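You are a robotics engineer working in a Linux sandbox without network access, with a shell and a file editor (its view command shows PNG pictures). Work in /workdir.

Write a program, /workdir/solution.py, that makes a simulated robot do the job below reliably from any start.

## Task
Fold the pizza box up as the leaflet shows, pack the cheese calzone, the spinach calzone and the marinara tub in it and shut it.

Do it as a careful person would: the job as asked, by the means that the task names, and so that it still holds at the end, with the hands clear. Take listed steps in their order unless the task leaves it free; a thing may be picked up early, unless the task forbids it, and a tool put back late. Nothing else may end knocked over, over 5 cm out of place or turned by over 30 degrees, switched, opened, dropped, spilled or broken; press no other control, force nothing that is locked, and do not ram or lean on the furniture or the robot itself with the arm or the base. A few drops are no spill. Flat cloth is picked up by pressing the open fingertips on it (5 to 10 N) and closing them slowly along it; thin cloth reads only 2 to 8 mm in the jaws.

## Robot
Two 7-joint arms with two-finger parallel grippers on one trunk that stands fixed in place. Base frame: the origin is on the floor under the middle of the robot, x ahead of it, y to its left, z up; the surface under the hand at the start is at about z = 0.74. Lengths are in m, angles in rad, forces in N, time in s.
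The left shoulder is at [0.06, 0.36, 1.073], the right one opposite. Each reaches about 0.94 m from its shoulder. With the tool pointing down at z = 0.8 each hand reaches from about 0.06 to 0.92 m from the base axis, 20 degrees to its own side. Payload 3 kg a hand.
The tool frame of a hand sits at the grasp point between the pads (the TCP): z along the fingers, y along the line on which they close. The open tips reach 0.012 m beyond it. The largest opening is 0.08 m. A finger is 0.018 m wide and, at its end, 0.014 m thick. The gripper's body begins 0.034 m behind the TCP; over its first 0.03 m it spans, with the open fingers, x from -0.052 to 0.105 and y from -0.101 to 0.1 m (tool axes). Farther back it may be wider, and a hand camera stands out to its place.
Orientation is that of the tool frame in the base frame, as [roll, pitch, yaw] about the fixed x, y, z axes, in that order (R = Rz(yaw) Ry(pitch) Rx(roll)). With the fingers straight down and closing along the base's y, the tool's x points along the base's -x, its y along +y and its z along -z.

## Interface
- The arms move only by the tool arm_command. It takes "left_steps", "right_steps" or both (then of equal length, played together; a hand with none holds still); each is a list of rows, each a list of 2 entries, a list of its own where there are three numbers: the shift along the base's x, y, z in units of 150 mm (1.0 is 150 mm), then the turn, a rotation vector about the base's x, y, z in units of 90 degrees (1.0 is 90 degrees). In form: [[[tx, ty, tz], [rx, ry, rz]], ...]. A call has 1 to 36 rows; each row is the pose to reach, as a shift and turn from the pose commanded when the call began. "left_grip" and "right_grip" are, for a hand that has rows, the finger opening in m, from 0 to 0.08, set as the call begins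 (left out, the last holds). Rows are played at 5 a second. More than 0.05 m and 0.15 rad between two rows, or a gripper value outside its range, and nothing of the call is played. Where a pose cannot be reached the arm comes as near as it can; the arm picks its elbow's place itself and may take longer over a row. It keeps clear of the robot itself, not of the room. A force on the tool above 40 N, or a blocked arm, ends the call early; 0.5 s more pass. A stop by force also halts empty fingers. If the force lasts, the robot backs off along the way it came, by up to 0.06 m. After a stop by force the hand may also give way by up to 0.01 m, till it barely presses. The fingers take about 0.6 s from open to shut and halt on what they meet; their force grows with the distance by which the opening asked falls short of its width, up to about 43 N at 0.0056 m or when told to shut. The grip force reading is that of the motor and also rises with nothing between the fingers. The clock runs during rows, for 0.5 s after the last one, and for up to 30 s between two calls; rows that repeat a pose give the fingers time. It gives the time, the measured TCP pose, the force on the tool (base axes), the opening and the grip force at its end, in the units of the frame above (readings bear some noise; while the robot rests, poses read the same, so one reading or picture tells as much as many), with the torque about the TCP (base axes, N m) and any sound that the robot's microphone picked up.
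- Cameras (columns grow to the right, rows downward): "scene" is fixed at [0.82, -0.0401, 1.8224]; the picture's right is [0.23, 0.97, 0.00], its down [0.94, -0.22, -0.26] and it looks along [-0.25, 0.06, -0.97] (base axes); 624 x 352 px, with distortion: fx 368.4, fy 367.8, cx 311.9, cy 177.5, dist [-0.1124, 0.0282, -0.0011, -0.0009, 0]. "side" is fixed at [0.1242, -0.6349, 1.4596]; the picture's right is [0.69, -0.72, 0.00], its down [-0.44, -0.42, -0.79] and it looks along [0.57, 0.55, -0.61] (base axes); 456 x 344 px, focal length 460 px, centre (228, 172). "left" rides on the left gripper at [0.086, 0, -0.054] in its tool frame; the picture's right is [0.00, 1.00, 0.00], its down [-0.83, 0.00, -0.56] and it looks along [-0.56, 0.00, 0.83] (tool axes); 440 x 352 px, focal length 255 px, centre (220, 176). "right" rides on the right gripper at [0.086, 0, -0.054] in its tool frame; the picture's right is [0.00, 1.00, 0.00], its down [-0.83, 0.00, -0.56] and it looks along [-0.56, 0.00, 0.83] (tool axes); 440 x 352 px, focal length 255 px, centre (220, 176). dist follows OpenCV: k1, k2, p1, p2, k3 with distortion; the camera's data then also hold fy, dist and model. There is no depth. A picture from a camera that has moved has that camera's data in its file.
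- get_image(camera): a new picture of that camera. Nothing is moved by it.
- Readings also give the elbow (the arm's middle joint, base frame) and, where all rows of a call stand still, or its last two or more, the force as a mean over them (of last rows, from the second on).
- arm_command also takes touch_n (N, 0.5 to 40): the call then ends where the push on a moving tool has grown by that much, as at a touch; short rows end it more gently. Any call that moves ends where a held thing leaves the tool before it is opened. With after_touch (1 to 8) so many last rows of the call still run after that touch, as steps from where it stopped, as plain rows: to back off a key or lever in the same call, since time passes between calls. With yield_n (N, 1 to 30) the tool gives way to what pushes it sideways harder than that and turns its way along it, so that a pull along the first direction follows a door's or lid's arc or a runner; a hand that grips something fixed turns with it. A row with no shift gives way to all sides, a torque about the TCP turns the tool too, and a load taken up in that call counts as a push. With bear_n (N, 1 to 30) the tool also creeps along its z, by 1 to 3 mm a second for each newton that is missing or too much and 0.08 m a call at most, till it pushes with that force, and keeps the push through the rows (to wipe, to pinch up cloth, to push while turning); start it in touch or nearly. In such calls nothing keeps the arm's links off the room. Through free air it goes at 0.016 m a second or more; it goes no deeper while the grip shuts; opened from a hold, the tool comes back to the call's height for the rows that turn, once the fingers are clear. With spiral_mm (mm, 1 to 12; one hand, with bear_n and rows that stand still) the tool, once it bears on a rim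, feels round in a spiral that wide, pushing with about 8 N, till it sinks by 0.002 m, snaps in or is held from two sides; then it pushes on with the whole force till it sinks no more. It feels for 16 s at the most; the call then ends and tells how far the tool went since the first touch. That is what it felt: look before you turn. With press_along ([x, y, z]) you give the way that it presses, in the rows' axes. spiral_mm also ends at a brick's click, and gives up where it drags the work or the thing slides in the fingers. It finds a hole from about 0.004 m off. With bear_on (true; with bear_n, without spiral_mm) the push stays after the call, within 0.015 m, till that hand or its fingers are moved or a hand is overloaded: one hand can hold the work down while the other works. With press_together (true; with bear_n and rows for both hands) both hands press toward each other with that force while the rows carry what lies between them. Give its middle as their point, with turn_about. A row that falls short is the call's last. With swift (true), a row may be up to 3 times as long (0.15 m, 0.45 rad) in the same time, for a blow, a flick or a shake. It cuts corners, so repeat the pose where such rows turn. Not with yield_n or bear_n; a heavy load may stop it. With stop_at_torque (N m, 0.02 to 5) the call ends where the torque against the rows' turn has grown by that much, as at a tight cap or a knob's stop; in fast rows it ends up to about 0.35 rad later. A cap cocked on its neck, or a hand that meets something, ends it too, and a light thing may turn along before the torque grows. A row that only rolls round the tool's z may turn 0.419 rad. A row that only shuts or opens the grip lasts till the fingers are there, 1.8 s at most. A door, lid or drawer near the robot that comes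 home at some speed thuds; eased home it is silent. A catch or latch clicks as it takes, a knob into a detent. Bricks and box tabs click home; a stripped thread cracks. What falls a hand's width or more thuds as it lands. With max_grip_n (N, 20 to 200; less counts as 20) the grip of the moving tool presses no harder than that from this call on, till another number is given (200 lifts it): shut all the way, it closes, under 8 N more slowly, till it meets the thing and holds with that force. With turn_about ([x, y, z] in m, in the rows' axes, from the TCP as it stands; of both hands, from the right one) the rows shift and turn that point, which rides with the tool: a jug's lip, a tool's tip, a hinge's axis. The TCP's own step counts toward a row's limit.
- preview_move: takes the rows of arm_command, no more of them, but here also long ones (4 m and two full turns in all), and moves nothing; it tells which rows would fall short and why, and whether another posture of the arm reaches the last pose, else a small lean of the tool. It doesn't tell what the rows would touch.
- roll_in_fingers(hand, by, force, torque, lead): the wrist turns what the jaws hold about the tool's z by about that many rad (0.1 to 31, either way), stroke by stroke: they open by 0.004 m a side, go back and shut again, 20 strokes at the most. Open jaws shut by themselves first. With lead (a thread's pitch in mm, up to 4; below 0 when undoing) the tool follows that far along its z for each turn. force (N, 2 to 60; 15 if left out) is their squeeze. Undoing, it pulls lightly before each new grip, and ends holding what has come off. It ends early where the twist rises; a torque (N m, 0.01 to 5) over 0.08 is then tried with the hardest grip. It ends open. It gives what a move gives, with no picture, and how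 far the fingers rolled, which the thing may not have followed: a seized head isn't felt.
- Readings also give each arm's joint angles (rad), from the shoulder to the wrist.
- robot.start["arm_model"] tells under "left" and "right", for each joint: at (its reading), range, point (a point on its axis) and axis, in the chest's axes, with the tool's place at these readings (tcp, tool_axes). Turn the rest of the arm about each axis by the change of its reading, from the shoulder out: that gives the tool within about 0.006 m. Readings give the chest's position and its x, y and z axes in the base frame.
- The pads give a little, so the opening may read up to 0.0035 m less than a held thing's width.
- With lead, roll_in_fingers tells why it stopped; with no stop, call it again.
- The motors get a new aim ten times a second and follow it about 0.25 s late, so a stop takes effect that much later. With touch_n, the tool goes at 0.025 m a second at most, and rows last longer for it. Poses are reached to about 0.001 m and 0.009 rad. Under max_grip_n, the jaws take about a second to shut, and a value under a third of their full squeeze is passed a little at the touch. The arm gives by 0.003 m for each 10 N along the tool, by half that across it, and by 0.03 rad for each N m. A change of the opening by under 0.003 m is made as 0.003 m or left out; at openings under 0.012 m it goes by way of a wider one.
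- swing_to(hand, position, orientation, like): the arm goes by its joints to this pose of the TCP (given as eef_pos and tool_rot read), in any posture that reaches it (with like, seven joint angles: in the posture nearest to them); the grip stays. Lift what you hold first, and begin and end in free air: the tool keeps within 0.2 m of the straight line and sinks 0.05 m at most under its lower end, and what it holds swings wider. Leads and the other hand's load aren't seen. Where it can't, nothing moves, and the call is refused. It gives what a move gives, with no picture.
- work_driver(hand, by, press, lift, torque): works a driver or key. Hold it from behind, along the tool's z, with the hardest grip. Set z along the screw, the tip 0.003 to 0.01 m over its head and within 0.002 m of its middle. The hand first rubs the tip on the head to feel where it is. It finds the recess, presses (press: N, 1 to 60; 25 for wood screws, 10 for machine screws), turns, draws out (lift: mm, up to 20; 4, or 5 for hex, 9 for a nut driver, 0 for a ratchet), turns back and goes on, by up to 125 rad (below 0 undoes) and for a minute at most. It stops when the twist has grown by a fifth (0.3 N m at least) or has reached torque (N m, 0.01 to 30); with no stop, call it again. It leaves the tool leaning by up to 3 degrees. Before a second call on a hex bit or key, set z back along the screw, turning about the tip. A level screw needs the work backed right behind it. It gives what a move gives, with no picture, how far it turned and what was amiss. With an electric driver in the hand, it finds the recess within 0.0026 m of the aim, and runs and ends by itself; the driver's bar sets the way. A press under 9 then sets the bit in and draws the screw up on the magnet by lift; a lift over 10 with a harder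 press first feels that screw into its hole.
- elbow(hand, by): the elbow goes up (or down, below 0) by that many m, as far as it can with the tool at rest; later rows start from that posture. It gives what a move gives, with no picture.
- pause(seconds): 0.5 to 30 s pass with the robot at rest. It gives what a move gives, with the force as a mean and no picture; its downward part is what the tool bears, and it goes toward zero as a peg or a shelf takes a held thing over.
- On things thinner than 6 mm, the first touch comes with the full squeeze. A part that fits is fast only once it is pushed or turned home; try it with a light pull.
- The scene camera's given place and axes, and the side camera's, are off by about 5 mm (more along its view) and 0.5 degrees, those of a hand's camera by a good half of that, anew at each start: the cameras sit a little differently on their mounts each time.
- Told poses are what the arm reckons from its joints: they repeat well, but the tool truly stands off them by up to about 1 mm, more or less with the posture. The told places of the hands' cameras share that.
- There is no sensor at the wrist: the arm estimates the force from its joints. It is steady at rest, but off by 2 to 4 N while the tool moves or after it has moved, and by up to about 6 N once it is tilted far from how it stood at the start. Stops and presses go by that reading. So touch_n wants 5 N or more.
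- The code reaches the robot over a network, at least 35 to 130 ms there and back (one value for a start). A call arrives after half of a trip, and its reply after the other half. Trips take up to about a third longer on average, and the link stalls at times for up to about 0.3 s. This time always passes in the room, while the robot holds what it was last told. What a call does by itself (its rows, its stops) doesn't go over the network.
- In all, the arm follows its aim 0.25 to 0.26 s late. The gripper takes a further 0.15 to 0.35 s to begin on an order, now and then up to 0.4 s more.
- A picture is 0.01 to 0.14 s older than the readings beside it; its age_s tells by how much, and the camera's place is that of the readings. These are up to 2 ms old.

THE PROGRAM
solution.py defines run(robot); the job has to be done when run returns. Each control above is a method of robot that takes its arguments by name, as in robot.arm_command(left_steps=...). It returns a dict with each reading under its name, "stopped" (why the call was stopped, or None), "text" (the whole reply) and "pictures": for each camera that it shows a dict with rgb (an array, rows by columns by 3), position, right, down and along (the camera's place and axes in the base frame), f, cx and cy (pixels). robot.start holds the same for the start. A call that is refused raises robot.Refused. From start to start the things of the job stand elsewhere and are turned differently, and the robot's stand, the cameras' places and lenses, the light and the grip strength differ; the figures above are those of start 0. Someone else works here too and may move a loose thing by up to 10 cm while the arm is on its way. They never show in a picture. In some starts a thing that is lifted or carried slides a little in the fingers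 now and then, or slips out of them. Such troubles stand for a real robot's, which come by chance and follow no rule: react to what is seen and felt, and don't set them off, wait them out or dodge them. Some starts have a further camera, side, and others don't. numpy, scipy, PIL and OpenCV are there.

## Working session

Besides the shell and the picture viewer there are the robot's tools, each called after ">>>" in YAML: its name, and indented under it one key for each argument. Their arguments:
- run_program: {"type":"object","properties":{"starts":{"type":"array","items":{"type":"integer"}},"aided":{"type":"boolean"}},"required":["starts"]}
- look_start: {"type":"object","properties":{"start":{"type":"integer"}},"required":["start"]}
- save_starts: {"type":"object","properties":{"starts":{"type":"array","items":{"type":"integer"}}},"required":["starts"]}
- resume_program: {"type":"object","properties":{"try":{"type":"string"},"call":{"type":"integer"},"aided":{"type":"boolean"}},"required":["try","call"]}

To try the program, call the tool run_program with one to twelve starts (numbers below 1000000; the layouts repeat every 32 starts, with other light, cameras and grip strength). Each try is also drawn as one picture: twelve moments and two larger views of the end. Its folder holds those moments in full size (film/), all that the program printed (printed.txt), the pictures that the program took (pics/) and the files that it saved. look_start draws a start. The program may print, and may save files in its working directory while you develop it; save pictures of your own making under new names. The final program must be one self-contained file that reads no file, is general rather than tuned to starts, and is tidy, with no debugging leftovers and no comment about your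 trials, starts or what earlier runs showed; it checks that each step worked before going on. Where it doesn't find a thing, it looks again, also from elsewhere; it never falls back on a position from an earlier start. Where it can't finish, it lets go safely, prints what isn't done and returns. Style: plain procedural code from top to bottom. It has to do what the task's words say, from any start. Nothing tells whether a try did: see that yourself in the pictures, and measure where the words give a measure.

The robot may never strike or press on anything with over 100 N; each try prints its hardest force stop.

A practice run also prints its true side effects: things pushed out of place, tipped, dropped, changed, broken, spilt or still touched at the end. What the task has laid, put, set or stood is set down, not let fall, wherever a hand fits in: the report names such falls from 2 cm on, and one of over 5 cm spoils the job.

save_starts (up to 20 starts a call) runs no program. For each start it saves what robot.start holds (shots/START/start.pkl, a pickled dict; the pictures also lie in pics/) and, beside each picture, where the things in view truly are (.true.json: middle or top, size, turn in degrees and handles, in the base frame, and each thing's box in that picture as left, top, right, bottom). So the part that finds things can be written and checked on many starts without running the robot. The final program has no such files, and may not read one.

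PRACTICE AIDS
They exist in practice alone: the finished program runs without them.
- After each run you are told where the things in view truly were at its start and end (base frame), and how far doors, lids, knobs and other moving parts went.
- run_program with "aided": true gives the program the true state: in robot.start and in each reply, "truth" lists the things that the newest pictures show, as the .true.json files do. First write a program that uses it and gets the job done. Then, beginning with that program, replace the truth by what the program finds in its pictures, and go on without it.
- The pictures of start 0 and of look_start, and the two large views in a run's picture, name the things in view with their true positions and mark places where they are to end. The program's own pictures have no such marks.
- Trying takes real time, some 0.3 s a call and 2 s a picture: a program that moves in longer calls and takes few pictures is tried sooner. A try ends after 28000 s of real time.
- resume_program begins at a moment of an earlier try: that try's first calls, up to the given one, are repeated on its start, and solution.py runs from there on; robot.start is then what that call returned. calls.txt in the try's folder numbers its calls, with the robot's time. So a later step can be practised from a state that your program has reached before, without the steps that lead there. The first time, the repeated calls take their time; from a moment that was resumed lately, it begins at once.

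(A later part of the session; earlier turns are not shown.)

```bash
cd /workdir && cat src/f_fold.py
```

```text
# ---------------------------------------------------------------- shifting the box

def fork_spot():
    """The Y at which the flat right side is taken: toward the end of it that lies nearer to the robot."""
    return 40 if state['box'][2] > -8 else -60


def edge_place():
    """Where the flat blank, turned as it lies, has its right side over the table's edge so that a finger gets under it."""
    hinge = box_point((-91.5, fork_spot(), 0))
    return state['box'][0] + state['edge'] - 0.018 - hinge[0], -0.15, state['box'][2]


def stretch():
    """From 0 for a table that stands near to 1 for one so far off that the arms can only just reach round the box."""
    return np.clip((state['edge'] - 0.505) / 0.045, 0, 1)


def fold_place():
    """Where the tray is folded: square to the table's edge, with a corner of the front wall over it."""
    return state['edge'] + 0.05 - 0.01 * stretch(), -0.15 - 0.03 * stretch(), 0


def lid_place():
    """Where the lid is raised: its flap hangs over the table's edge."""
    return state['edge'] + 0.07, -0.09, -20


def packing_place():
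    """Where the box is packed and shut: its lid lies toward the robot, between the two hands."""
    return max(state['edge'] + 0.10, 0.60), 0, -90


def is_tray():
    return state['folds']['inner wall'] > 70


def box_path(goal):
    """Places of the box from where it is to the goal."""
    change = np.subtract(goal, state['box'])
    change[2] = wrap(change[2])
    longest = max(np.linalg.norm(change[:2]) / 0.02, abs(change[2]) / 5, 1)
    return [tuple(state['box'] + part * change) for part in np.r_[0, sweep(0, 1, 1 / longest)]]


def lies_at(goal, slack):
    """Whether the box is at the goal; slack (mm) is allowed toward the robot and, threefold, sideways."""
    x, y, yaw = np.subtract(goal, state['box'])
    return abs(x) * 1000 < slack and abs(y) * 1000 < 3 * slack and abs(wrap(yaw)) < slack / 2


def shift_box(hand, goal, **options):
    """Move the hand so that the box, which it holds, comes to the goal; from here on the box counts as being there."""
    (place, axes), back = aim(hand), yawed(-state['box'][2])
    point, poses = back @ (place - box_point((0, 0, 0))) * 1000, []
    for state['box'] in box_path(goal):
        poses.append(on_box(point, back @ axes))
    move(hand, *poses, **options)


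def touch_card(x, y, axes):
    """Set the open fingertips of the right hand on card that lies flat on the table."""
    park('left')
    travel('right', on_box((x, y, 200), axes))
    move('right', on_box((x, y, 90), axes), on_box((x, y, 30), axes), width=70)
    if not move('right', on_box((x, y, 6), axes), touch_n=6) or aim('right')[0][2] > TABLE_Z + 0.022:
        raise Setback('the flat card was not felt')


def drag_blank():
    """Drag the flat blank to the table's edge under the right fingertips, which slip on it in part."""
    for _ in range(12):
        if lies_at(edge_place(), 11):
            return
        touch_card(0, -45, DOWN)
        move('right', *[aim('right')] * 4, bear_n=12)
        shift_box('right', box_path(edge_place())[:8][-1], step=0.008, bear_n=12, may_stop=True)
        lift_off('right', 60)
        locate_box('right')
    raise Setback("the blank does not come to the table's edge")


def slide_blank(slack):
    """Hold the blank by its raised right side and slide it till it lies at the place for folding."""
    for _ in range(4):
        if lies_at(fold_place(), slack):
            return
        park('right')
        take_side('left', 0)
        shift_box('left', fold_place(), step=0.015, twist=0.06)
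        let_go('left', 40)
        locate_box('left')
    raise Setback('the blank does not come to its place')


def press_tabs(x):
    """Press the rolled front wall down with the palm of the left hand, which straddles it."""
    grip('left', 16)
    move('left', on_box((x, 93.2, 25), DOWN), step=0.004)
    move('left', *[aim('left')] * 8, bear_n=30, may_stop=True)
    lift_off('left', 24)


def slide_tray(goal, slack):
    """Hold the tray by its front wall, beside the tub's place, and slide it till it lies at the goal."""
    x = -50
    for _ in range(3):
        if lies_at(goal, slack):
            return
        park('right')
        travel('left', on_box((x, 93.2, 200), DOWN))
        move('left', on_box((x, 93.2, 80), DOWN), width=50)
        approach('left', on_box((x, 93.2, 34), DOWN))
        pinch('left', 'front wall', 9)
        move('left', on_box((x, 93.2, 35), DOWN))
        shift_box('left', goal, step=0.015, twist=0.08)
        still_pinched('left', 'front wall', 9)
        press_tabs(x)
        let_go('left')
        locate_box('left')
    raise Setback('the tray does not come to its place')


# ---------------------------------------------------------------- folding the tray

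def approach(hand, pose):
    """Go the last bit to a pose, and give up at a touch."""
    if move(hand, pose, touch_n=10):
        if np.linalg.norm(aim(hand)[0] - pose[0]) > 0.004:
            raise Setback('the fingers met something on their way')
        move(hand, pose)


def let_go(hand, width=35, back=70):
    grip(hand, width)
    move(hand, backed(aim(hand), back))


def side_pose(side, angle, y, reach=37, off=0, lift=0):
    """Fingers astride a side wall or its ear at that angle, reach mm from the hinge and off mm from its plane."""
    c, s = cos_sin(angle)
    outward, normal = vec(side * c, 0, s), vec(-side * s, 0, c)
    return on_box(vec(side * 91.5, y, 1.5 + lift) + reach * outward + off * normal, tool_axes(-outward, normal))


def side_arc(side, start, end, y, lift=0):
    return [side_pose(side, angle, y, lift=lift) for angle in sweep(start, end, 7)]


def fork_side(hand, y, angle, tilted=lambda pose: pose):
    """Get the slanted open fingers round the edge of a flat side wall, and close them so that it rises to their angle."""
    side = SIDE_OF[hand]
    c, s = cos_sin(angle)
    short = 52 * (1 - c)
    travel(hand, tilted(side_pose(side, 65, y, 200)))
    move(hand, tilted(side_pose(side, 55, y, 125)), tilted(side_pose(side, angle, y, 75)), width=104 * s + 18)
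    approach(hand, tilted(side_pose(side, angle, y, 35 - short)))
    move(hand, tilted(side_pose(side, angle, y, 37 - short, off=4)))
    grip(hand, 20, rows=2)
    move(hand, tilted(side_pose(side, angle, y, 36)))
    pinch(hand, 'side wall')


def take_side(hand, y):
    """Pinch the side wall, which already stands up, and return its angle."""
    side = SIDE_OF[hand]
    angle = state['folds'][NAME_OF[side] + ' side']
    travel(hand, side_pose(side, 75, y, 190))
    move(hand, side_pose(side, angle, y, 100), side_pose(side, angle, y, 68), width=40)
    approach(hand, side_pose(side, angle, y))
    pinch(hand, 'side wall')
    return angle


def crease_side(hand, y, start):
    """Fold the pinched side wall past the upright, let its crease set, and ease it back."""
    side = SIDE_OF[hand]
    move(hand, *side_arc(side, start, 106, y, lift=3))
    still_pinched(hand, 'side wall')
    wait(SET_TIME)
    move(hand, *side_arc(side, 106, 57, y, lift=2))
    grip(hand, 15)
    move(hand, side_pose(side, 57, y))
    let_go(hand, 40, 70 - 30 * stretch())


def crease_side_again(hand):
    park(OTHER[hand])
    crease_side(hand, 0, take_side(hand, 0))


def fold_right_side():
    if state['folds']['right side'] > 30:
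        return crease_side_again('left')
    drag_blank()
    park('right')
    fork_side('left', fork_spot(), 25)
    crease_side('left', fork_spot(), 25)


def fold_left_side():
    """Tip the blank over the table's edge by its right side, so that the left side comes off the table."""
    def tilted(pose, part=1.0):
        return turned_about(pose, edge, vec(0, -1, 0), part * (20 + 10 * stretch()))

    slide_blank(5)
    if state['folds']['left side'] > 30:
        return crease_side_again('right')
    park('right')
    edge = vec((state['edge'] - state['box'][0]) * 1000, 0, 0)
    move('left', *side_arc(-1, take_side('left', 40), 75, 40))
    move('left', *[tilted(aim('left'), part) for part in sweep(0, 1, 0.25)])
    still_pinched('left', 'side wall')
    y = -50 - 20 * stretch()
    fork_side('right', y, 28, tilted)
    let_go('left', 40)
    move('left', (aim('left')[0] + (0, 0.15, 0.1), aim('left')[1]))
    park('left')
    move('right', side_pose(1, 60, y, lift=3), step=0.015)
    crease_side('right', y, 60)


def fold_ear(hand, end):
    """Pinch an ear, raise its side wall by it and fold it inward."""
    side = SIDE_OF[hand]
    wall, ear = state['folds'][NAME_OF[side] + ' side'] + 12, state['folds'][ear_name(side, end)]

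    def ear_pose(wall, ear, reach=39):
        c, s = cos_sin(wall)
        return turned_about(side_pose(side, wall, 122 * end, reach, lift=0.5), (side * 91.5, end * 93.2, 2),
                            vec(side * c, 0, s), ear * side * end)

    travel(hand, ear_pose(80, ear, 190))
    move(hand, ear_pose(wall, ear, 100), ear_pose(wall, ear, 68), width=52)
    approach(hand, ear_pose(wall, ear))
    pinch(hand, 'ear')
    move(hand, *[ear_pose(angle, ear) for angle in sweep(wall, 84, 7)],
         *[ear_pose(84, angle) for angle in sweep(ear, 108, 7)])
    still_pinched(hand, 'ear')
    wait(SET_TIME)
    move(hand, *[ear_pose(*angles) for angles in sweep((84, 108), (67, 55), 7)])
    let_go(hand, 36, 60)


def fold_ears(hand):
    """Fold in both ears of one side wall, while the other hand keeps the box from turning."""
    slide_blank(20)
    if hand == 'right':
        park('right')
        take_side('left', 0)
    else:
        touch_card(20, -290, leaning(25, -1))
        move('right', raised(aim('right'), -6))
    for end in (-1, 1):
        if state['folds'][ear_name(SIDE_OF[hand], end)] < 45:
            fold_ear(hand, end)
    park(hand)
    let_go(OTHER[hand], 40 if hand == 'right' else 70)


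def raise_front_wall():
    """Pin the floor with the right hand; a left fingertip lifts the front wall from below, where it overhangs."""
    def tip_at(reach, angle, pitch=50, ahead=0):
        c, s = cos_sin(pitch)
        axes = tool_axes((0, -c, -s), vec(-1, 0, 0))
        c, s = cos_sin(angle)
        return on_box(vec(x, 96.6 + reach * c + ahead, 1.5 + reach * s) - axes @ (9, 0, 12), axes)

    slide_blank(8)
    x = max((state['edge'] - box_point((0, 190, 0))[0]) * 1000 - 27, -90)
    touch_card(0, -45, leaning(15, -1))
    move('right', raised(aim('right'), -9))
    travel('left', tip_at(240, 52))
    move('left', tip_at(170, 45), tip_at(140, 10), tip_at(101, -6.5, ahead=25), width=0)
    approach('left', tip_at(101, -6.5))
    # the hand flattens as the wall rises, so that the wall's end stays clear of the palm
    rising = [tip_at(92, 20), tip_at(80, 45, 45), tip_at(70, 60, 32), tip_at(58, 76, 26), tip_at(46, 90, 30)]
    move('left', *rising, tip_at(42, 103, 34), step=0.012, twist=0.07)
    wait(SET_TIME)
    move('left', *rising[:0:-1], tip_at(180, 50), step=0.015)
    move('right', raised(aim('right'), 100))
    park('right')


def stand_sides_upright():
    """Bring both side walls upright and return the pose in which the right hand keeps them so, by their back ears."""
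    def on_ears(angle, down):
        c, s = cos_sin(angle)
        return on_box((22 + 60.7 * c, -108, 60.7 * s - 31.5 - down), leaning(15, -1))

    park('left')
    travel('right', on_box((0, -160, 200), leaning(15, -1)))
    move('left', *side_arc(-1, take_side('left', 45), 90, 45))
    move('right', on_ears(88.6, -60), on_ears(88.6, -10), width=0)
    move('right', on_ears(88.6, 0), *[on_ears(angle, 3) for angle in (90, 100, 110, 118, 124)], on_ears(124, 5), step=0.005)
    grip('left', 25)
    move('left', side_pose(-1, 88, 45, 130))
    move('right', on_ears(124, 9))
    return on_ears(124, 9)


def roll_front_wall():
    """Roll the front wall over the ears with the left fingers astride it, till its tabs click into the floor."""
    def astride(y, z, lean, width=40, finger=-1):
        c, s = cos_sin(lean)
        axes = tool_axes((0, -s, -c), vec(0, c, -s))
        return on_box(vec(0, y, z) - axes @ (0, finger * width / 2, 12), axes)

    def close(lean, width, z=17, to=0):
        pose = astride(98.1 + 22 * max(0, -cos_sin(lean)[1]), z, lean, width, finger=1)
        play({'left': [pose] * 3, 'right': [holding]}, twist=0.03, may_stop=True, left_grip=to / 1000)

    def rock(*leans):
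        for lean in leans:
            close(lean, max(opening('left') - 3, 9.5 - 0.3 * min(lean, 0)))

    if state['folds']['wall top'] > 25:
        way = (140, 150, 42), (112, 71, 42), (69, 71, 42)
    else:
        way = [(y, z, 25) for y, z in ((200, 150), (190, 72), (140, 84), (110, 88), (88, 84), (72, 75))]
    slide_blank(30)
    holding = stand_sides_upright()
    move('left', on_box((-60, 130, 170), leaning(0, 1)), astride(*way[0]), astride(*way[1]), width=40)
    move('left', *[astride(*place) for place in way[2:]], astride(63, 63, 25), step=0.01)
    state['folds'].update({'wall top': 42, 'inner wall': 51})       # how they spring back if they are let go too soon
    state['clicks'] = 0
    move('left', *[astride(99 - 40 * cos_sin(lean)[0], z, lean) for lean, z in ((17, 48), (8, 35), (0, 22))],
         step=0.005, twist=0.05)
    close(-5, 33, z=21, to=33)
    close(-10, 26, z=18, to=26)
    close(-10, 24)
    for _ in range(10):         # rocking the shut fingers walks the tabs over the floor, and then down into their slots
        rock(0)
        rock(*((12,) if opening('left') > 9.8 else (0, -6, -12)))
        if state['clicks'] >= 2:
            break
    else:
        raise Setback('the tabs have not clicked home')
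    move('right', raised(holding, 4))
    press_tabs(0)
    move('right', on_box((-10, -130, 90), leaning(15, -1)), on_box((-10, -200, 180), leaning(15, -1)))
    park('right')
    let_go('left')


# ---------------------------------------------------------------- folding the lid

def lid_frame(back, lid):
    """The middle of the lid's hinge, the way along the lid and the normal of its inner face, for these angles."""
    c, s = cos_sin(back)
    hinge = vec(0, -96.6 - 52.9 * c, 1.5 + 52.9 * s)
    c, s = cos_sin(back + lid)
    return hinge, vec(0, -c, s), vec(0, s, c)


def flap_frame(back, lid, flap):
    """As lid_frame, for the flap at the lid's end."""
    hinge, along, _ = lid_frame(back, lid)
    return (hinge + 183.1 * along, *lid_frame(back, lid + flap)[1:])


def flap_pose(back, lid, flap, reach=33):
    hinge, along, normal = flap_frame(back, lid, flap)
    return on_box(hinge + reach * along, tool_axes(-along, normal))


def raise_lid():
    """The left hand keeps the back ears in while the right one lifts the lid by its flap; then crease wall and flap."""
    def between_ears(y, z):
        return on_box((0, y, z), leaning(0, 1))

    def at_front(y, z):
        c, s = cos_sin(15)
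        return on_box((-30, y, z), tool_axes((s, 0, -c), vec(0, 1, 0)))

    slide_tray(lid_place(), 5)
    back, lid, flap = (state['folds'][name] for name in ('back wall', 'lid', 'lid flap'))
    travel('left', between_ears(60, 200))
    travel('right', on_box((0, -400, 220), turn((1, 0, 0), 50) @ DOWN))
    move('right', flap_pose(back + 15, lid, flap, 120), flap_pose(back, lid, flap, 70), width=45)
    approach('right', flap_pose(back, lid, flap))
    pinch('right', 'lid flap')
    move('right', *[flap_pose(*angles) for angles in sweep((back, lid, flap), (0, 0, 0), 5)])

    move('left', between_ears(0, 140), between_ears(-142, 110), between_ears(-142, 30), width=80)
    move('left', between_ears(-110, 28), between_ears(-86, 28), step=0.01)
    move('left', between_ears(-86, 10), touch_n=6)
    move('left', raised(aim('left'), -5))
    move('right', *[flap_pose(angle, 0, 0) for angle in sweep(0, 45, 5)])
    grip('left', 0)
    move('left', between_ears(-86, 55), between_ears(-86, 135))

    move('left', at_front(110, 135), at_front(110, 85), width=60)
    approach('left', at_front(110, 37))
    pinch('left', 'front wall', 9)
    move('left', at_front(93.2, 37), step=0.01)
    move('right', *[flap_pose(angle, 10, 0) for angle in sweep(35, 90, 5)])
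    still_pinched('right', 'lid flap')
    wait(SET_TIME)
    move('right', *[flap_pose(*angles, 0) for angles in sweep((90, 10), (40, 0), 8)])

    move('right', *[flap_pose(40, 0, angle) for angle in sweep(0, 112, 8)])
    still_pinched('right', 'lid flap')
    wait(SET_TIME)
    move('right', *[flap_pose(40, 0, angle) for angle in sweep(112, 60, 8)])
    let_go('right', 40)
    park('right')
    let_go('left')


def fold_wings():
    """Both hands pinch the lid's wings; each in turn folds its wing in while the other steadies the lid."""
    def wing_pose(hand, angle, reach=28):
        hinge, along, normal = lid_frame(state['folds']['back wall'], state['folds']['lid'])
        side = SIDE_OF[hand]
        c, s = cos_sin(angle)
        outward, facing = vec(side * c, 0, 0) + s * normal, c * normal - vec(side * s, 0, 0)
        root = hinge + (87 * side, 0, 0) + (90 if hand == 'left' else 145) * along
        return on_box(root + reach * outward, tool_axes(-outward, side * facing))

    slide_tray(packing_place(), 8)
    angles = [state['folds'][NAME_OF[SIDE_OF[hand]] + ' lid wing'] for hand in HANDS]
    for hand in HANDS:
        travel(hand, wing_pose(hand, 45, 158))
    play({hand: [wing_pose(hand, angle / 2 + 20, 128), wing_pose(hand, angle, 65)] for hand, angle in zip(HANDS, angles)},
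         left_grip=0.05, right_grip=0.05)
    for hand, angle in zip(HANDS, angles):
        approach(hand, wing_pose(hand, angle))
    play({hand: [aim(hand)] * 4 for hand in HANDS}, left_grip=0, right_grip=0, may_stop=True)
    for goal, seconds in (((115, 20), SET_TIME), ((55, 55), 0), ((50, 112), SET_TIME), ((55, 55), 0)):
        for hand in HANDS:
            still_pinched(hand, 'lid wing')
        play({hand: [wing_pose(hand, step[k]) for step in sweep(angles, goal, 7)] for k, hand in enumerate(HANDS)})
        wait(seconds)
        angles = goal
    play({hand: [aim(hand)] * 3 for hand in HANDS}, left_grip=0.04, right_grip=0.04, may_stop=True)
    play({hand: [wing_pose(hand, 55, 118), wing_pose(hand, 45, 180)] for hand in HANDS})


# ---------------------------------------------------------------- shutting the box

def tuck_wings():
    """With shut fingers behind the lid, squeeze the wings in between the palms and swing them into the tray."""
    def carrier(hand, back, lid, reach, x=101, behind=22, skew=12):
        hinge, along, normal = lid_frame(back, lid)
        side = SIDE_OF[hand]
        axes = turn((-1, 0, 0), back + lid - 110) @ yawed(skew * side) @ tool_axes((-side, 0, 0), vec(0, side, 0))
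        return backed(on_box(hinge + reach * along - behind * normal + (side * x, 0, 0), axes), -34)

    def swing(places, **options):
        play({hand: [carrier(hand, *place) for place in places] for hand in HANDS}, **options)

    slide_tray(packing_place(), 15)
    start = state['folds']['back wall'], state['folds']['lid'], 145
    for hand in HANDS:
        travel(hand, raised(carrier(hand, *start, 190, 28), 120))
    swing([(*start, 190, 28), (*start, 145, 28)], left_grip=0, right_grip=0)
    # the palms stay square till the wings are steep enough to slide on them
    swing([(*start, 120, 27, 0), (*start, 102, 24, 0), start], step=0.008, twist=0.05)
    upright = 86, max(start[1], 10), 139         # the hands slip a little toward the hinge, which keeps the tray down
    swing(sweep(start, upright, 5), step=0.015)
    swing([*sweep(upright, (90, upright[1] + 10, 135), 5), *sweep((90, upright[1] + 10, 135), (90, 60, 135), 5)], step=0.01)
    wait(SET_TIME)
    swing([(90, 60, 135, 125), (90, 52, 135, 190)], step=0.02)


def tuck_flap():
    """With the right fingers behind the box, one left finger leads the lid down while the other bends the flap in."""
    def astride(gape, reach, above=0, lean=27):
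        hinge, along, normal = lid_frame(90, 90 - gape)
        c, s = cos_sin(lean)
        axes = turn((0, -1, 0), 12 * stretch()) @ tool_axes(c * normal - s * along, c * along + s * normal)
        return on_box(hinge + reach * along - (1.5 + above) * normal + (-45, 0, 0) - axes @ (0, -27.5, 12), axes)

    def backstop(y, z):
        return on_box((-4, y, z), leaning(22, -1))

    gape = 180 - state['folds']['back wall'] - state['folds']['lid']
    park('left')
    travel('right', backstop(-160, 200))
    move('right', backstop(-135, 130), backstop(-125, 57), width=80)
    move('right', backstop(-108, 57), step=0.005)
    hover = astride(gape, 160, 55)
    travel('left', (hover[0] + (0, 0.08, 0.02), hover[1]))
    move('left', hover, astride(gape, 160, 15), width=55)
    move('left', *[astride(angle, 160) for angle in np.r_[gape, sweep(gape, 20, 5)]], step=0.008)
    move('left', astride(20, 127), step=0.004)
    move('left', *[astride(angle, 127) for angle in sweep(20, 10.5, 1.5)])
    move('left', astride(10.5, 141, 4), step=0.004)
    move('left', astride(10.5, 143, 45), astride(10.5, 99, 45, 15))
    move('left', *[astride(angle, 99, 18, 15) for angle in sweep(13, 1, 2)])
    move('left', astride(-4, 99, 18, 15), touch_n=6)
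    wait(SET_TIME)
    move('left', raised(aim('left'), 80), (hover[0] + (0, 0.15, 0), hover[1]))
    park('left')
    move('right', backstop(-125, 57), step=0.005)
    move('right', backstop(-150, 170))
```

```bash
cd /workdir && cat src/a_base.py
```

```text
"""Fold a pizza box from its flat blank, pack two calzones and a tub of sauce in it and shut it.

A pose is a pair (position, axes) in the base frame, in metres. Places on the box are given in
millimetres in the box's own frame: its origin lies under the middle of the box's floor, Y points
to the front wall and Z up. Angles are in degrees.
"""
import itertools

import cv2
import numpy as np
from scipy.spatial.transform import Rotation

HANDS = ('left', 'right')
OTHER = {'left': 'right', 'right': 'left'}
SIDE_OF = {'left': -1, 'right': 1}      # the side of the box (sign of X) on which each hand works
NAME_OF = {-1: 'right', 1: 'left'}      # those sides as seen from the front of the box
TABLE_Z = 0.74
DOWN = np.diag([-1.0, 1.0, -1.0])       # fingers down, camera toward the robot
CAMERA_AT = np.array([0.086, 0.0, -0.054])
CAMERA_TILT = 34.0
SET_TIME = 35                           # seconds for which a fold is held so that its crease sets
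TRIES = 3

state = {}                              # the robot, its last readings and all that has been found


class Setback(Exception):
    """A step did not go as it should."""


# ---------------------------------------------------------------- geometry

def vec(*values):
    return np.array(values, float)


def unit(v):
    return np.asarray(v, float) / np.linalg.norm(v)


def cos_sin(angle):
    return np.cos(np.radians(angle)), np.sin(np.radians(angle))


def turn(axis, angle):
    """Rotation matrix about an axis."""
    x, y, z = unit(axis)
    c, s = cos_sin(angle)
    cross = np.array([[0, -z, y], [z, 0, -x], [-y, x, 0]])
    return np.eye(3) + s * cross + (1 - c) * cross @ cross


def yawed(angle):
    return turn((0, 0, 1), angle)


def wrap(angle):
    return (angle + 180) % 360 - 180


def rotation_between(start, end):
    return Rotation.from_matrix(end @ start.T).as_rotvec()


def roll_pitch_yaw(axes):
    yaw = np.arctan2(axes[1, 0], axes[0, 0])
    rest = yawed(-np.degrees(yaw)) @ axes
    return [float(np.arctan2(-rest[1, 2], rest[1, 1])), float(np.arctan2(-rest[2, 0], rest[0, 0])), float(yaw)]


def tool_axes(fingers, closing):
    """Tool axes with the fingers pointing one way and closing along another."""
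    z = unit(fingers)
    y = unit(closing - z * np.dot(closing, z))
    return np.column_stack([np.cross(y, z), y, z])


def leaning(lean, camera):
    """Fingers down and closing along X; the camera is toward Y (1) or -Y (-1), the hand leans that way."""
    c, s = cos_sin(lean)
    return tool_axes((0, -camera * s, -c), vec(camera, 0, 0))


def box_point(point):
    x, y, yaw = state['box']
    return vec(x, y, TABLE_Z) + yawed(yaw) @ np.asarray(point, float) / 1000


def on_box(point, axes):
    return box_point(point), yawed(state['box'][2]) @ axes


def turned_about(pose, point, axis, angle):
    """The pose turned about a line that is given in the box's frame."""
    centre, rotation = box_point(point), turn(yawed(state['box'][2]) @ axis, angle)
    return centre + rotation @ (pose[0] - centre), rotation @ pose[1]


def raised(pose, mm):
    return pose[0] + vec(0, 0, mm / 1000), pose[1]


def backed(pose, mm):
    return pose[0] - pose[1][:, 2] * mm / 1000, pose[1]


def sweep(start, end, step):
    """Values from just after start to end, no farther apart than step."""
    count = int(np.ceil(np.max(np.abs(np.subtract(end, start))) / step))
    return np.linspace(start, end, max(count, 1) + 1)[1:]


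# ---------------------------------------------------------------- arm kinematics

def arm_at(hand, joints):
    """Tool pose, and a point and the axis of each joint, for these joint angles."""
    start = state['robot'].start
    model = start['arm_model'][hand]
    place, axes = np.array(start['chest position']), np.array(start['chest axes']).T
    points, directions = [], []
    for angle, zero, point, axis in zip(joints, model['at'], np.array(model['point']), model['axis']):
        points.append(place + axes @ point)
        directions.append(axes @ unit(axis))
        axes = axes @ turn(axis, np.degrees(angle - zero))
        place = points[-1] - axes @ point
    tool = place + axes @ model['tcp'], axes @ np.array(model['tool_axes']).T
    return tool, np.array(points), np.array(directions)


def shoulder(hand):
    return arm_at(hand, np.zeros(7))[1][0]


def solve_arm(hand, pose, joints):
    """Joint angles for a pose, found from the given ones, and their least room to a limit (rad).

    The room is below zero where the pose is missed."""
    low, high = np.array(state['robot'].start['arm_model'][hand]['range']).T
    for _ in range(80):
        tool, points, directions = arm_at(hand, joints)
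        miss = np.r_[pose[0] - tool[0], 0.3 * rotation_between(tool[1], pose[1])]
        jacobian = np.vstack([np.cross(directions, tool[0] - points).T, 0.3 * directions.T])
        inverse = jacobian.T @ np.linalg.inv(jacobian @ jacobian.T + 1e-4 * np.eye(6))
        change = inverse @ miss
        change *= min(1, 0.3 / (np.abs(change).max() + 1e-9))
        off_middle = (2 * joints - low - high) / (high - low)
        change -= (np.eye(7) - inverse @ jacobian) @ (0.1 * off_middle ** 3)
        joints, before = np.clip(joints + change, low, high), joints
        if np.abs(joints - before).max() < 3e-3:
            break
    if np.linalg.norm(miss) > 0.002:
        return joints, -np.linalg.norm(miss)
    return joints, np.minimum(joints - low, high - joints).min()


def posture(hand, pose):
    """The elbow-up posture that reaches a pose best, as solve_arm gives it."""
    seeds = [vec(0.2, 0.1, 0.1, 2.0, 0.0, 1.1, roll) for roll in (-2.8, -0.8, 1.2)]
    return max((solve_arm(hand, pose, seed) for seed in seeds), key=lambda found: found[1])


def can_follow(hand, poses):
    """Whether the arm can pass through the poses with room to spare in every joint."""
    joints, room = posture(hand, poses[0])
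    for pose in poses[1:]:
        if room < 0.12:
            break
        joints, room = solve_arm(hand, pose, joints)
    return room >= 0.12


# ---------------------------------------------------------------- moving

def measured(hand):
    reply = state['reply']
    return np.array(reply[hand + '_eef_pos']), Rotation.from_euler('xyz', reply[hand + '_tool_rot']).as_matrix()


def aim(hand):
    return state['aim'][hand]


def opening(hand):
    return state['reply'][hand + '_opening'] * 1000


def rows_through(paths, step, twist):
    """Split the hands' paths into equally many poses, at most step (m) and twist (rad) apart."""
    rows = {hand: [] for hand in paths}
    last = {hand: aim(hand) for hand in paths}
    for index in range(max(len(path) for path in paths.values())):
        goal = {hand: path[min(index, len(path) - 1)] for hand, path in paths.items()}
        moves = {hand: (goal[hand][0] - last[hand][0], rotation_between(last[hand][1], goal[hand][1]))
                 for hand in paths}
        longest = max(max(np.linalg.norm(shift) / step, np.linalg.norm(spin) / twist) for shift, spin in moves.values())
        for hand, (shift, spin) in moves.items():
            for part in sweep(0, 1, 1 / max(longest, 1)):
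                axes = Rotation.from_rotvec(part * spin).as_matrix() @ last[hand][1]
                rows[hand].append((last[hand][0] + part * shift, axes))
        last = goal
    return rows


def play(paths, step=0.04, twist=0.14, may_stop=False, **options):
    """Take one hand or both through their poses. Returns whether the move was stopped on its way."""
    rows = rows_through(paths, step, twist)
    for first in range(0, len(next(iter(rows.values()))), 36):
        for hand in paths:
            place, axes = aim(hand)
            options[hand + '_steps'] = [
                [((row[0] - place) / 0.15).tolist(), (rotation_between(axes, row[1]) / (np.pi / 2)).tolist()]
                for row in rows[hand][first:first + 36]]
        reply = state['reply'] = state['robot'].arm_command(**options)
        state['clicks'] += sum(line.count('click') for line in reply['text'].splitlines() if line.startswith('heard'))
        short = [hand for hand in paths if hand + ' hand out of reach' in reply['text']]
        for hand in HANDS:
            if reply['stopped'] or hand in short:
                state['aim'][hand] = measured(hand)
            elif hand in paths:
                state['aim'][hand] = rows[hand][first:first + 36][-1]
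        if reply['stopped']:
            if may_stop or 'touch_n' in options:
                return True
            raise Setback(reply['stopped'])
        if short and not may_stop:
            raise Setback(f'the {short[0]} hand fell short')
    return False


def move(hand, *poses, width=None, **options):
    """Take one hand through poses; width is the opening (mm) to set on the way."""
    if width is not None:
        options[hand + '_grip'] = width / 1000
    return play({hand: list(poses)}, **options)


def grip(hand, width, rows=3, **options):
    move(hand, *[aim(hand)] * rows, width=width, may_stop=True, **options)


def pinch(hand, what, thickness=3):
    """Shut the fingers on card and make sure that it is between them."""
    grip(hand, 0, rows=4)
    still_pinched(hand, what, thickness)


def still_pinched(hand, what, thickness=3):
    if not 0.5 * thickness < opening(hand) < thickness + 3:
        raise Setback(f'the {what} is not in the fingers')


def lift_off(hand, mm):
    """Rise from a press, during which the arm has crept on from its aim, and take the aim anew."""
    move(hand, raised(aim(hand), mm), may_stop=True)
    state['aim'][hand] = measured(hand)


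def wait(seconds):
    for start in np.arange(0, seconds, 30):
        state['reply'] = state['robot'].pause(seconds=float(min(30, seconds - start)))


def travel(hand, pose, then=None):
    """Swing through free air to a pose, rising first if the hand is low; the posture suits the pose that comes then."""
    low = (TABLE_Z + 0.18 - aim(hand)[0][2]) * 1000
    if low > 5:
        move(hand, raised(aim(hand), low), may_stop=True)
    joints, _ = solve_arm(hand, pose, posture(hand, then or pose)[0])
    goal = dict(hand=hand, position=pose[0].tolist(), orientation=roll_pitch_yaw(pose[1]), like=joints.tolist())
    try:
        reply = state['reply'] = state['robot'].swing_to(**goal)
    except state['robot'].Refused:
        move(hand, raised(aim(hand), 20), may_stop=True)
        reply = state['reply'] = state['robot'].swing_to(**goal)
    for each in HANDS if reply['stopped'] else [hand]:
        state['aim'][each] = measured(each)
    if reply['stopped']:
        raise Setback(reply['stopped'])


def park(hand):
    """Put a hand out of the way, high and to its own side."""
    place = vec(0.42, 0.5, 1.05) if hand == 'left' else vec(0.42, -0.6, 1.05)
    if np.linalg.norm(aim(hand)[0] - place) > 0.02:
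        travel(hand, (place, yawed(60 * SIDE_OF[hand]) @ DOWN))
```

```bash
cd /workdir && cat src/g_run.py src/dev.py; cat sh.sh sum.sh
```

```text
# ---------------------------------------------------------------- the job

def withdraw():
    """Set down what is carried, let go of the box and take both hands out of the way."""
    hand, state['load'] = state['load'], None
    if hand and holds_food(hand):
        move(hand, raised(aim(hand), (TABLE_Z + 0.02 - aim(hand)[0][2]) * 1000), touch_n=7)
    for hand in HANDS:
        grip(hand, min(80, opening(hand) + (20 if opening(hand) > 1 else 0)), max_grip_n=200)
    for hand in HANDS:
        if aim(hand)[0][2] < TABLE_Z + 0.22:
            move(hand, backed(aim(hand), 80), may_stop=True)
    for hand in HANDS * 2:
        try:
            park(hand)
        except (Setback, state['robot'].Refused) as trouble:
            print(f'The {hand} hand is not yet out of the way: {trouble}')


def attempt(action, look_again=None, tries=TRIES):
    """Do an action; after a setback let go, look again and repeat it. Returns whether it got done."""
    for count in range(tries):
        try:
            if count and look_again:
                look_again()
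            action()
            return True
        except (Setback, state['robot'].Refused) as trouble:
            print(f'Setback: {trouble}')
            withdraw()
    return False


def fold(action, hand, results, also=None, slack=14):
    """Make a fold and see that it stays. results gives the angles at which the creases should then rest,
    to within slack; also gives those of other creases that move along."""
    def look():
        locate_box(hand, results)

    def unfinished():
        return [name for name, angle in results.items() if state['folds'][name] < angle - slack]

    def fold_and_look():
        if unfinished():
            action()
            state['folds'].update(results)
        state['folds'].update(also or {})
        look()
        if unfinished():
            raise Setback(f'the {unfinished()[0]} has not stayed folded')

    return attempt(fold_and_look, look)


def wings_are_in():
    return state['folds']['back wall'] > 78 and state['folds']['back wall'] + state['folds']['lid'] > 135


def lower_lid():
    """Bring the lid down till its wings are inside the tray, and see that they hold it there."""
    if not wings_are_in():
        tuck_wings()
        state['folds'].update({'back wall': 90, 'lid': 58})
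        look_at_lid()
    if not wings_are_in():
        raise Setback('the wings have not stayed in the tray')


def shut_lid():
    """Tuck in the flap and see that the lid stays down, which it only does with the flap inside."""
    def is_shut():
        return wings_are_in() and state['folds']['back wall'] + state['folds']['lid'] > 175

    lower_lid()
    if not is_shut():
        tuck_flap()
        look_at_lid()
    if not is_shut():
        raise Setback('the lid has not stayed shut')


def job():
    """The steps of the job in their order, each as what it does and a function that tells whether it got done."""
    def look_at_table():
        find_all_food(locate_box('left'))

    def ears(hand):
        return lambda: fold(lambda: fold_ears(hand), hand, {ear_name(SIDE_OF[hand], end): 54 for end in (-1, 1)})

    def packing(slot):
        return lambda: attempt(lambda: pack(slot), look_at_table, 6)

    tray = {'wall top': 89, 'inner wall': 90, **both('front ear', 90), **both('back ear', 55)}
    return [
        ('find the blank and the food', lambda: attempt(survey)),
        ('move the food out of the way', lambda: attempt(clear_work_place, look_at_table, 8)),
        ('fold up the right side', lambda: fold(fold_right_side, 'left', {'right side': 57})),
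        ('fold up the left side', lambda: fold(fold_left_side, 'right', {'left side': 57})),
        ('fold in the left ears', ears('right')),
        ('fold in the right ears', ears('left')),
        ('fold up the front wall', lambda: fold(raise_front_wall, 'left', {'front wall': 55}, {
            'wall top': 6, 'inner wall': 2, **both('front ear', 66), **both('side', 55)}, 6)),
        ('roll the front wall over', lambda: fold(roll_front_wall, 'left', {'front wall': 90, **both('side', 89)}, tray)),
        ('raise the back wall and fold the flap', lambda: fold(
            raise_lid, 'left', {'back wall': 35, 'lid flap': 60}, both('back ear', 84))),
        ('fold in the wings', lambda: fold(fold_wings, 'left', both('lid wing', 55))),
        ('find the food again', lambda: attempt(look_at_table)),
        ('pack the first calzone', packing(SLOTS[0])),
        ('pack the second calzone', packing(SLOTS[1])),
        ('pack the marinara tub', packing(SLOTS[2])),
        ('tuck the wings into the box', lambda: attempt(lower_lid, look_at_lid)),
        ('tuck the flap in and shut the lid', lambda: attempt(shut_lid, look_at_lid)),
    ]


def run(robot):
    state.update(robot=robot, reply=robot.start, clicks=0, load=None, mount={hand: np.zeros(6) for hand in HANDS},
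                 folds={panel[0]: 0 for panel in PANELS[1:]})
    state['aim'] = {hand: measured(hand) for hand in HANDS}
    steps = job()
    for index, (_, step) in enumerate(steps):
        if not step():
            print('Not done: ' + '; '.join(what for what, _ in steps[index:]) + '.')
            return
    withdraw()
    print('The box is folded, packed and shut.')


# ================= DEV OVERLAY =================
import pickle, os, time, traceback, inspect
np.set_printoptions(precision=1, suppress=True, linewidth=200)
DEV = dict(n=0, T={}, looks=0)
def log(*a): print(*a, file=open('log.txt', 'a'))
def fmt(v): return '(' + ' '.join('%.1f' % x for x in v) + ')'
class Spy:
    def __init__(s, r): s.r = r; s.start = r.start; s.Refused = r.Refused
    def __getattr__(s, name):
        def call(**kw):
            where = [f.function + ':' + str(f.lineno) for f in inspect.stack(0)[1:9] if f.function not in ('play', 'move', 'grip', 'wait', '<lambda>', '<listcomp>', 'call')][:2]
            try: r = getattr(s.r, name)(**kw)
            except s.r.Refused as e:
                DEV['n'] += 1; log(f"[{DEV['n']}] REFUSED {name} {where} {e}"); raise
            DEV['n'] += 1
            if name == 'get_image':
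                DEV['now'] = {t['name']: t for t in r.get('truth', [])}; DEV['T'].update(DEV['now'])
            else:
                DEV['last'] = r
            extra = [l for l in r['text'].split('\n') if l and not l.startswith(('t:', 'left_', 'right_', 'chest', 'stops so far', 'left joints', 'right joints'))]
            if name in ('arm_command', 'swing_to'):
                x, y, yaw = state.get('box', (0, 0, 0)); Q = yawed(yaw); out = []
                for h in HANDS:
                    if h + '_steps' in kw or kw.get('hand') == h or np.linalg.norm(r[h + '_contact_force']) > 6:
                        out.append(f"{h[0].upper()}{fmt((np.array(r[h + '_eef_pos']) - (x, y, TABLE_Z)) @ Q * 1000)} F{fmt(np.array(r[h + '_contact_force']) @ Q)} op{r[h + '_opening'] * 1000:.1f}/{r[h + '_finger_force']}")
                log(f"[{DEV['n']}]", '<'.join(where), 'SW' if name == 'swing_to' else '', *out, *[e[:130] for e in extra if name != 'swing_to' or r['stopped']])
            if name == 'arm_command' and any(w.split(':')[0] in PROBE for w in where[:1]): probe()
            return r
        return call
def probe():
    r = state['robot'].get_image(camera=PROBECAM); f = {k[10:]: t['now'] for k, t in DEV['now'].items() if 'now' in t}; t = tbox(); b = state['box']
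    old = DEV.setdefault('probed', {}); log('   ->', {k: v for k, v in f.items() if abs(v - old.get(k, 0)) > 0.9}, fmt((*((np.subtract(t[:2], b[:2])) @ yawed(b[2])[:2, :2] * 1000), wrap(t[2] - b[2]))))
    old.update({k: v for k, v in f.items() if abs(v - old.get(k, 0)) > 0.9})
def tbox():
    b = DEV['T'].get('pizza box'); return b and (*(np.array(b['centre'][:2]) + 0.0018 * yawed(b['yaw'])[:2, 1]), wrap(b['yaw'] + 180))
def tfolds(): return {k[10:]: t['now'] for k, t in DEV['T'].items() if 'now' in t and k.startswith('pizza box ')}
_snap, _accept, _gather, _fit_box, _print = snap, accept_box, gather_food, fit_box, print
def snap(hand):
    p = _snap(hand); DEV['looks'] += 1; p['id'] = DEV['looks']
    os.makedirs('looks', exist_ok=True)
    q = {k: v for k, v in p.items() if k not in ('rgb', 'pale', 'free')}
    q.update(rgb=p['rgb'].astype(np.uint8), tool=measured(hand), width=opening(hand), T=dict(DEV['T']), now=list(DEV.get('now', [])), step=DEV.get('step'), call=DEV['n'],
             by=[f.function for f in inspect.stack(0)[1:6]], state={k: pickle.loads(pickle.dumps(state.get(k))) for k in ('box', 'folds', 'mount', 'edge', 'end', 'food')})
    pickle.dump(q, open(f"looks/{p['id']:03d}.pkl", 'wb')); return p
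def fit_box(pictures, measure, span, spin, shape=None):
    pickle.dump(dict(ids=[p['id'] for p in pictures], measure=dict(measure), span=span, spin=spin), open(f"looks/{pictures[-1]['id']:03d}.fit", 'wb'))
    g, sh = _fit_box(pictures, measure, span, spin, shape); t, f = tbox(), tfolds()
    log(f"FIT {[p['id'] for p in pictures]} share {sh:.2f} at {fmt((g['x'], g['y'], g['yaw']))}", 'err ' + fmt((g['x'] - t[0] * 1000, g['y'] - t[1] * 1000, wrap(g['yaw'] - t[2]))) if t else '',
        {m: (round(float(g[m])), f.get(m)) for m in measure}, 'TRUE', {k: v for k, v in f.items() if abs(v - state['folds'][k]) > 4 and k not in measure})
    if USE_TRUTH and t and span < 200 and 'edge' in state:
        g.update({m: f.get(m, g[m]) for m in measure}, x=t[0] * 1000, y=t[1] * 1000, yaw=t[2]); sh = 1
    return g, sh
def gather_food(pictures):
    ok = _gather(pictures); out = []
    for it in state['food']:
        c = [t for k, t in DEV['T'].items() if it['kind'] in k]
        out.append(it['kind'][0] + fmt(it['at'] * 1000) + f"{it['yaw']:.0f}" + ('e' + fmt(min(((it['at'] - t['centre'][:2]) * 1000 for t in c), key=np.linalg.norm)) if c else ''))
    if pictures: log('FOOD', [p['id'] for p in pictures], ok, *out)
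    return ok
def print(*a, **k):
    if 'file' not in k: log('PRINT', *a)
    _print(*a, **k)
def run(robot):
    spy = Spy(robot)
    state.update(robot=spy, reply=robot.start, clicks=0, load=None, mount={hand: np.zeros(6) for hand in HANDS}, folds={panel[0]: 0 for panel in PANELS[1:]})
    state['aim'] = {hand: measured(hand) for hand in HANDS}
    first = 0
    if RESUME:
        RESUME[0] = RESUME[0] if isinstance(RESUME[0], str) else min(RESUME[0], key=lambda d: abs(pickle.load(open(f'/workdir/runs/{d}/step{RESUME[1]:02d}.pkl', 'rb'))['t'] - robot.start['t']))
        saved = pickle.load(open(f'/workdir/runs/{RESUME[0]}/step{RESUME[1]:02d}.pkl', 'rb')); first = RESUME[2] if len(RESUME) > 2 else RESUME[1]
        spy.start = saved.pop('start'); DEV['n'] = saved.pop('n'); saved.pop('t', 0); state.update(saved)
    steps = job()
    try:
        if EXP: exec(open('/workdir/' + EXP).read(), globals())
        for index, (what, step) in enumerate(steps):
            if index < first: continue
            if index > LAST: return
            wait(0.5); DEV['step'] = index
            pickle.dump({**{k: v for k, v in state.items() if k not in ('robot', 'reply')}, 'n': DEV['n'], 't': state['reply']['t'], 'start': {k: v for k, v in spy.start.items() if k != 'pictures'}}, open(f'step{index:02d}.pkl', 'wb'))
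            log(f"==== STEP {index} call {DEV['n']} t={state['reply']['t']} cpu={time.process_time():.0f}: {what}", f"edge {state['edge']:.4f} end {state['end']:.3f} mount {state['mount']}" if index == 1 else '')
            if not step():
                print('Not done: ' + what); return
        withdraw(); print('The box is folded, packed and shut.')
    except Exception:
        log(traceback.format_exc()); raise
#!/bin/bash
# sh.sh [RUN] [tail]: compact log of the last run
f=$(ls -d runs/*$1*|tail -1)/log.txt; tail -${2:-200} $f | sed -E 's/<[a-z_<>]+:[0-9]+//; s/stopped in row ([0-9]+) \([a-z]+ hand\): /STOP\1 /; s/the force on the tool changed by as much.*/touch/; s/; the command.*//; s/\(the readings.*//; s/  +/ /g; s/\.0\b//g'"; s/'//g; s/ lid wing/W/g; s/ back ear/BE/g; s/left/l/g; s/right/r/g" | cut -c1-${W:-200}
#!/bin/bash
# sum.sh RUN... : steps, setbacks and hard stops of runs
for r in "$@"; do d=$(ls -d runs/$r*|tail -1); echo "## $d: $(grep '==== STEP' $d/log.txt | awk '{printf "%s@%s ",$3,$5}')"
grep -E 'PRINT|REFUSED|Traceback|Error|exceed|above 40|out of reach|==== STEP' $d/log.txt | awk '/==== STEP/{s=$3;next}{print "  s" s, $0}' | sed -E 's/; the command.*//' | cut -c1-${W:-190} | head -${N:-14}; done
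```

```bash
cd /workdir && cat src/d_look.py; grep -h "passed its limit" runs/06[7-9]*/log.txt runs/070*/log.txt | sed -E 's/; the command.*//' | cut -c1-200 | head -40
```

```text
# ---------------------------------------------------------------- looking around

FOOD_VIEWS = [('left', (0.60, 0.22), 0.48, 0, 2), ('left', (0.76, 0.14), 0.45, 0, 18),
              ('right', (0.72, -0.15), 0.48, 0, 14), ('left', (0.62, 0.05), 0.42, -60, 12),
              ('left', (0.72, 0.32), 0.40, 0, 14), ('right', (0.60, -0.10), 0.42, 50, 12)]


def table_view(hand, spot, distance, heading, slant):
    return view(hand, vec(*spot, TABLE_Z), distance, heading, slant)


def accept_box(guess, measure=()):
    state['box'] = guess['x'] / 1000, guess['y'] / 1000, wrap(guess['yaw'])
    state['folds'].update({name: guess[name] for name in measure})


def locate_box(hand, folds=None, shapes=({},)):
    """Find the box again and read the angles of some folds; each is given with the angle that it should have.

    shapes lists the ways in which the box may stand, each as the angles that differ from the known ones."""
    measure = dict(folds or {})
    if state['folds']['back wall'] > 15:        # the raised back wall sags under the lid, so it is read every time
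        measure.setdefault('back wall', round(state['folds']['back wall']))
    sideways = 70 * SIDE_OF[hand]
    if 'back wall' in measure:
        target = (0, -110, 60) if state['folds']['lid'] < 30 else (0, -20, 80)
        distance, views = 0.42, ((sideways / 3, 8), (sideways * 1.2, 30))
    else:
        target, distance, views = (0, 0, 20), 0.34, ((0, 22), (sideways, 18))
    for farther in (0, 0.1):
        pictures = [view(hand, box_point(target), distance + farther, heading, slant) for heading, slant in views]
        fits = [(*fit_box(pictures, measure, 120 + 1000 * farther, 45, shape), shape) for shape in shapes]
        guess, share, shape = max(fits, key=lambda fit: agreement(pictures, fit[0]))
        if share > 0.55:
            accept_box(guess, [*measure, *shape])
            return pictures
    raise Setback('the box is not to be seen')


def look_at_lid():
    """Find the box again, whether its lid is shut, is held ajar by its wings or has sprung open."""
    locate_box('left', {'back wall': 90, 'lid': 90}, [
        {'back wall': back, 'lid': lid, 'lid flap': flap, **both('lid wing', wings), **both('back ear', 88)}
        for back, lid, flap, wings in ((90, 91, 88, 88), (90, 58, 60, 87), (50, 35, 65, 62), (25, 5, 60, 58))])


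def calibrate_cameras():
    """Find how each hand's camera sits on its mount, from three views of the flat blank."""
    x, y, yaw = state['box']
    guess = {'x': x * 1000, 'y': y * 1000, 'yaw': yaw}
    for hand in HANDS:
        side = SIDE_OF[hand]
        pictures = [view(hand, vec(min(x, 0.64), max(y, -0.2) - side * beside, TABLE_Z), distance, side * heading, slant)
                    for beside, distance, heading, slant in ((0.03, 0.42, 0, 8), (0.0, 0.30, 80, 20), (0.08, 0.30, -50, 12))]
        guess, share = fit_box(pictures, (), 120, 30)
        offsets = {(hand, k): state['mount'][hand][k] for k in range(6)}
        spreads = {'x': 20, 'y': 20, 'yaw': 5, **{(hand, k): 4 if k < 3 else 0.4 for k in range(6)}}
        guess, share = fit_outline(pictures, {**guess, **offsets}, spreads)
        if share < 0.7:
            raise Setback('the views of the blank do not agree')
        state['mount'][hand] = vec(*[guess[name] for name in offsets])
        accept_box(guess)


def gather_food(pictures):
    """List the food in these pictures, each thing from the picture taken most nearly above it."""
    food = []
    for item in sorted((item for picture in pictures for item in find_food(picture)), key=lambda item: item['range']):
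        alike = sum(other['kind'] == item['kind'] for other in food)
        if alike < FOOD[item['kind']]['count'] and all(np.linalg.norm(item['at'] - other['at']) > 0.035 for other in food):
            food.append(item)
    state['food'] = food
    return len(food) == sum(kind['count'] for kind in FOOD.values())


def find_all_food(pictures=()):
    """Look from one place after another till all the food has been seen."""
    pictures = list(pictures)
    for place in FOOD_VIEWS:
        if gather_food(pictures):
            return
        pictures.append(table_view(*place))
    if not gather_food(pictures):
        raise Setback('not all of the food is to be seen')


def survey():
    """Find the blank, the table's borders, the leaflet and the food."""
    pictures = [table_view(*place) for place in FOOD_VIEWS[:3]]
    state['box'] = 0.65, -0.15, 0
    guess, share = fit_box(pictures, (), 240, 180)
    if share < 0.4:
        guess, share = fit_box([table_view('right', (0.6, y), 0.5, 0, 4) for y in (-0.35, -0.1)], (), 300, 180)
    if share < 0.4:
        raise Setback('the blank is not to be seen')
    accept_box(guess)
    calibrate_cameras()
    edge, end = table_borders(pictures[0])
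    if edge is None:
        edge, end = table_borders(table_view('left', (0.52, 0.25), 0.5, 0, 0))
    if edge is None:
        raise Setback("the table's edge is not to be seen")
    state['edge'], state['end'] = edge, end
    state['leaflet'] = leaflet_heights(pictures[1:])
    find_all_food(pictures)

[109] shift_box:1066<drag_blank:1085  R(43.9 -107.0 15.8) F(-1.3 2.3 0.7) op69.9/0.1 stopped in row 13 (right hand): the force on the tool passed its limit at 40 N (the readings are from after the sto
[137] shift_box:1066<drag_blank:1085  R(40.6 -119.3 16.0) F(0.3 -0.9 0.3) op69.9/0.1 stopped in row 7 (right hand): the force on the tool passed its limit at 40 N (the readings are from after the stop
[103] shift_box:1066<drag_blank:1085  R(11.7 -58.4 15.3) F(-0.5 -0.0 2.1) op70.0/0.1 stopped in row 22 (right hand): the force on the tool passed its limit at 40 N (the readings are from after the sto
[99] shift_box:1066<drag_blank:1085  R(14.8 -107.2 15.5) F(-0.9 1.3 -0.2) op70.0/0.0 stopped in row 8 (right hand): the force on the tool passed its limit at 40 N (the readings are from after the stop
[561] swing:1458<tuck_wings:1465  L(-83.6 -279.6 70.0) F(-8.3 -0.6 -1.8) op3.2/1.6 R(84.2 -279.6 70.8) F(6.2 -0.4 -1.3) op0.0/18.7 stopped in row 8 (left hand): the force on the tool passed its limit 
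PRINT Setback: stopped in row 8 (left hand): the force on the tool passed its limit at 41 N (the readings are from after the stop)
[301] touch_card:1074<raise_front_wall:1278  R(0.1 -45.6 17.0) F(-1.0 1.4 1.3) op70.0/0.1 stopped in row 1 (right hand): the force on the tool passed its limit at 40 N (the readings are from after the
[113] shift_box:1066<drag_blank:1085  R(25.0 -76.6 15.8) F(-0.9 1.2 -0.6) op70.0/0.0 stopped in row 4 (right hand): the force on the tool passed its limit at 40 N (the readings are from after the stop
[127] shift_box:1066<drag_blank:1085  R(4.5 -47.5 16.1) F(-0.5 1.3 -1.4) op70.0/0.0 stopped in row 7 (right hand): the force on the tool passed its limit at 40 N (the readings are from after the stop)
[139] touch_card:1074<drag_blank:1083  R(-0.3 -44.6 15.9) F(-1.6 1.8 3.3) op70.0/0.1 stopped in row 1 (right hand): the force on the tool passed its limit at 40 N (the readings are from after the stop
[105] shift_box:1079<drag_blank:1098  R(20.9 -93.7 15.3) F(1.3 0.4 1.1) op70.0/0.1 stopped in row 16 (right hand): the force on the tool passed its limit at 40 N (the readings are from after the stop)
[119] shift_box:1079<drag_blank:1098  R(4.2 -52.1 15.2) F(2.2 1.1 0.1) op70.0/0.1 stopped in row 19 (right hand): the force on the tool passed its limit at 40 N (the readings are from after the stop)
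[366] close:1332<roll_front_wall:1352  L(4.1 85.3 38.5) F(1.0 3.4 6.9) op19.9/29.7 R(-9.2 -112.1 19.2) F(-0.2 0.7 3.8) op0.0/32.6 stopped in row 2 (left hand): the force on the tool passed its limit a
```

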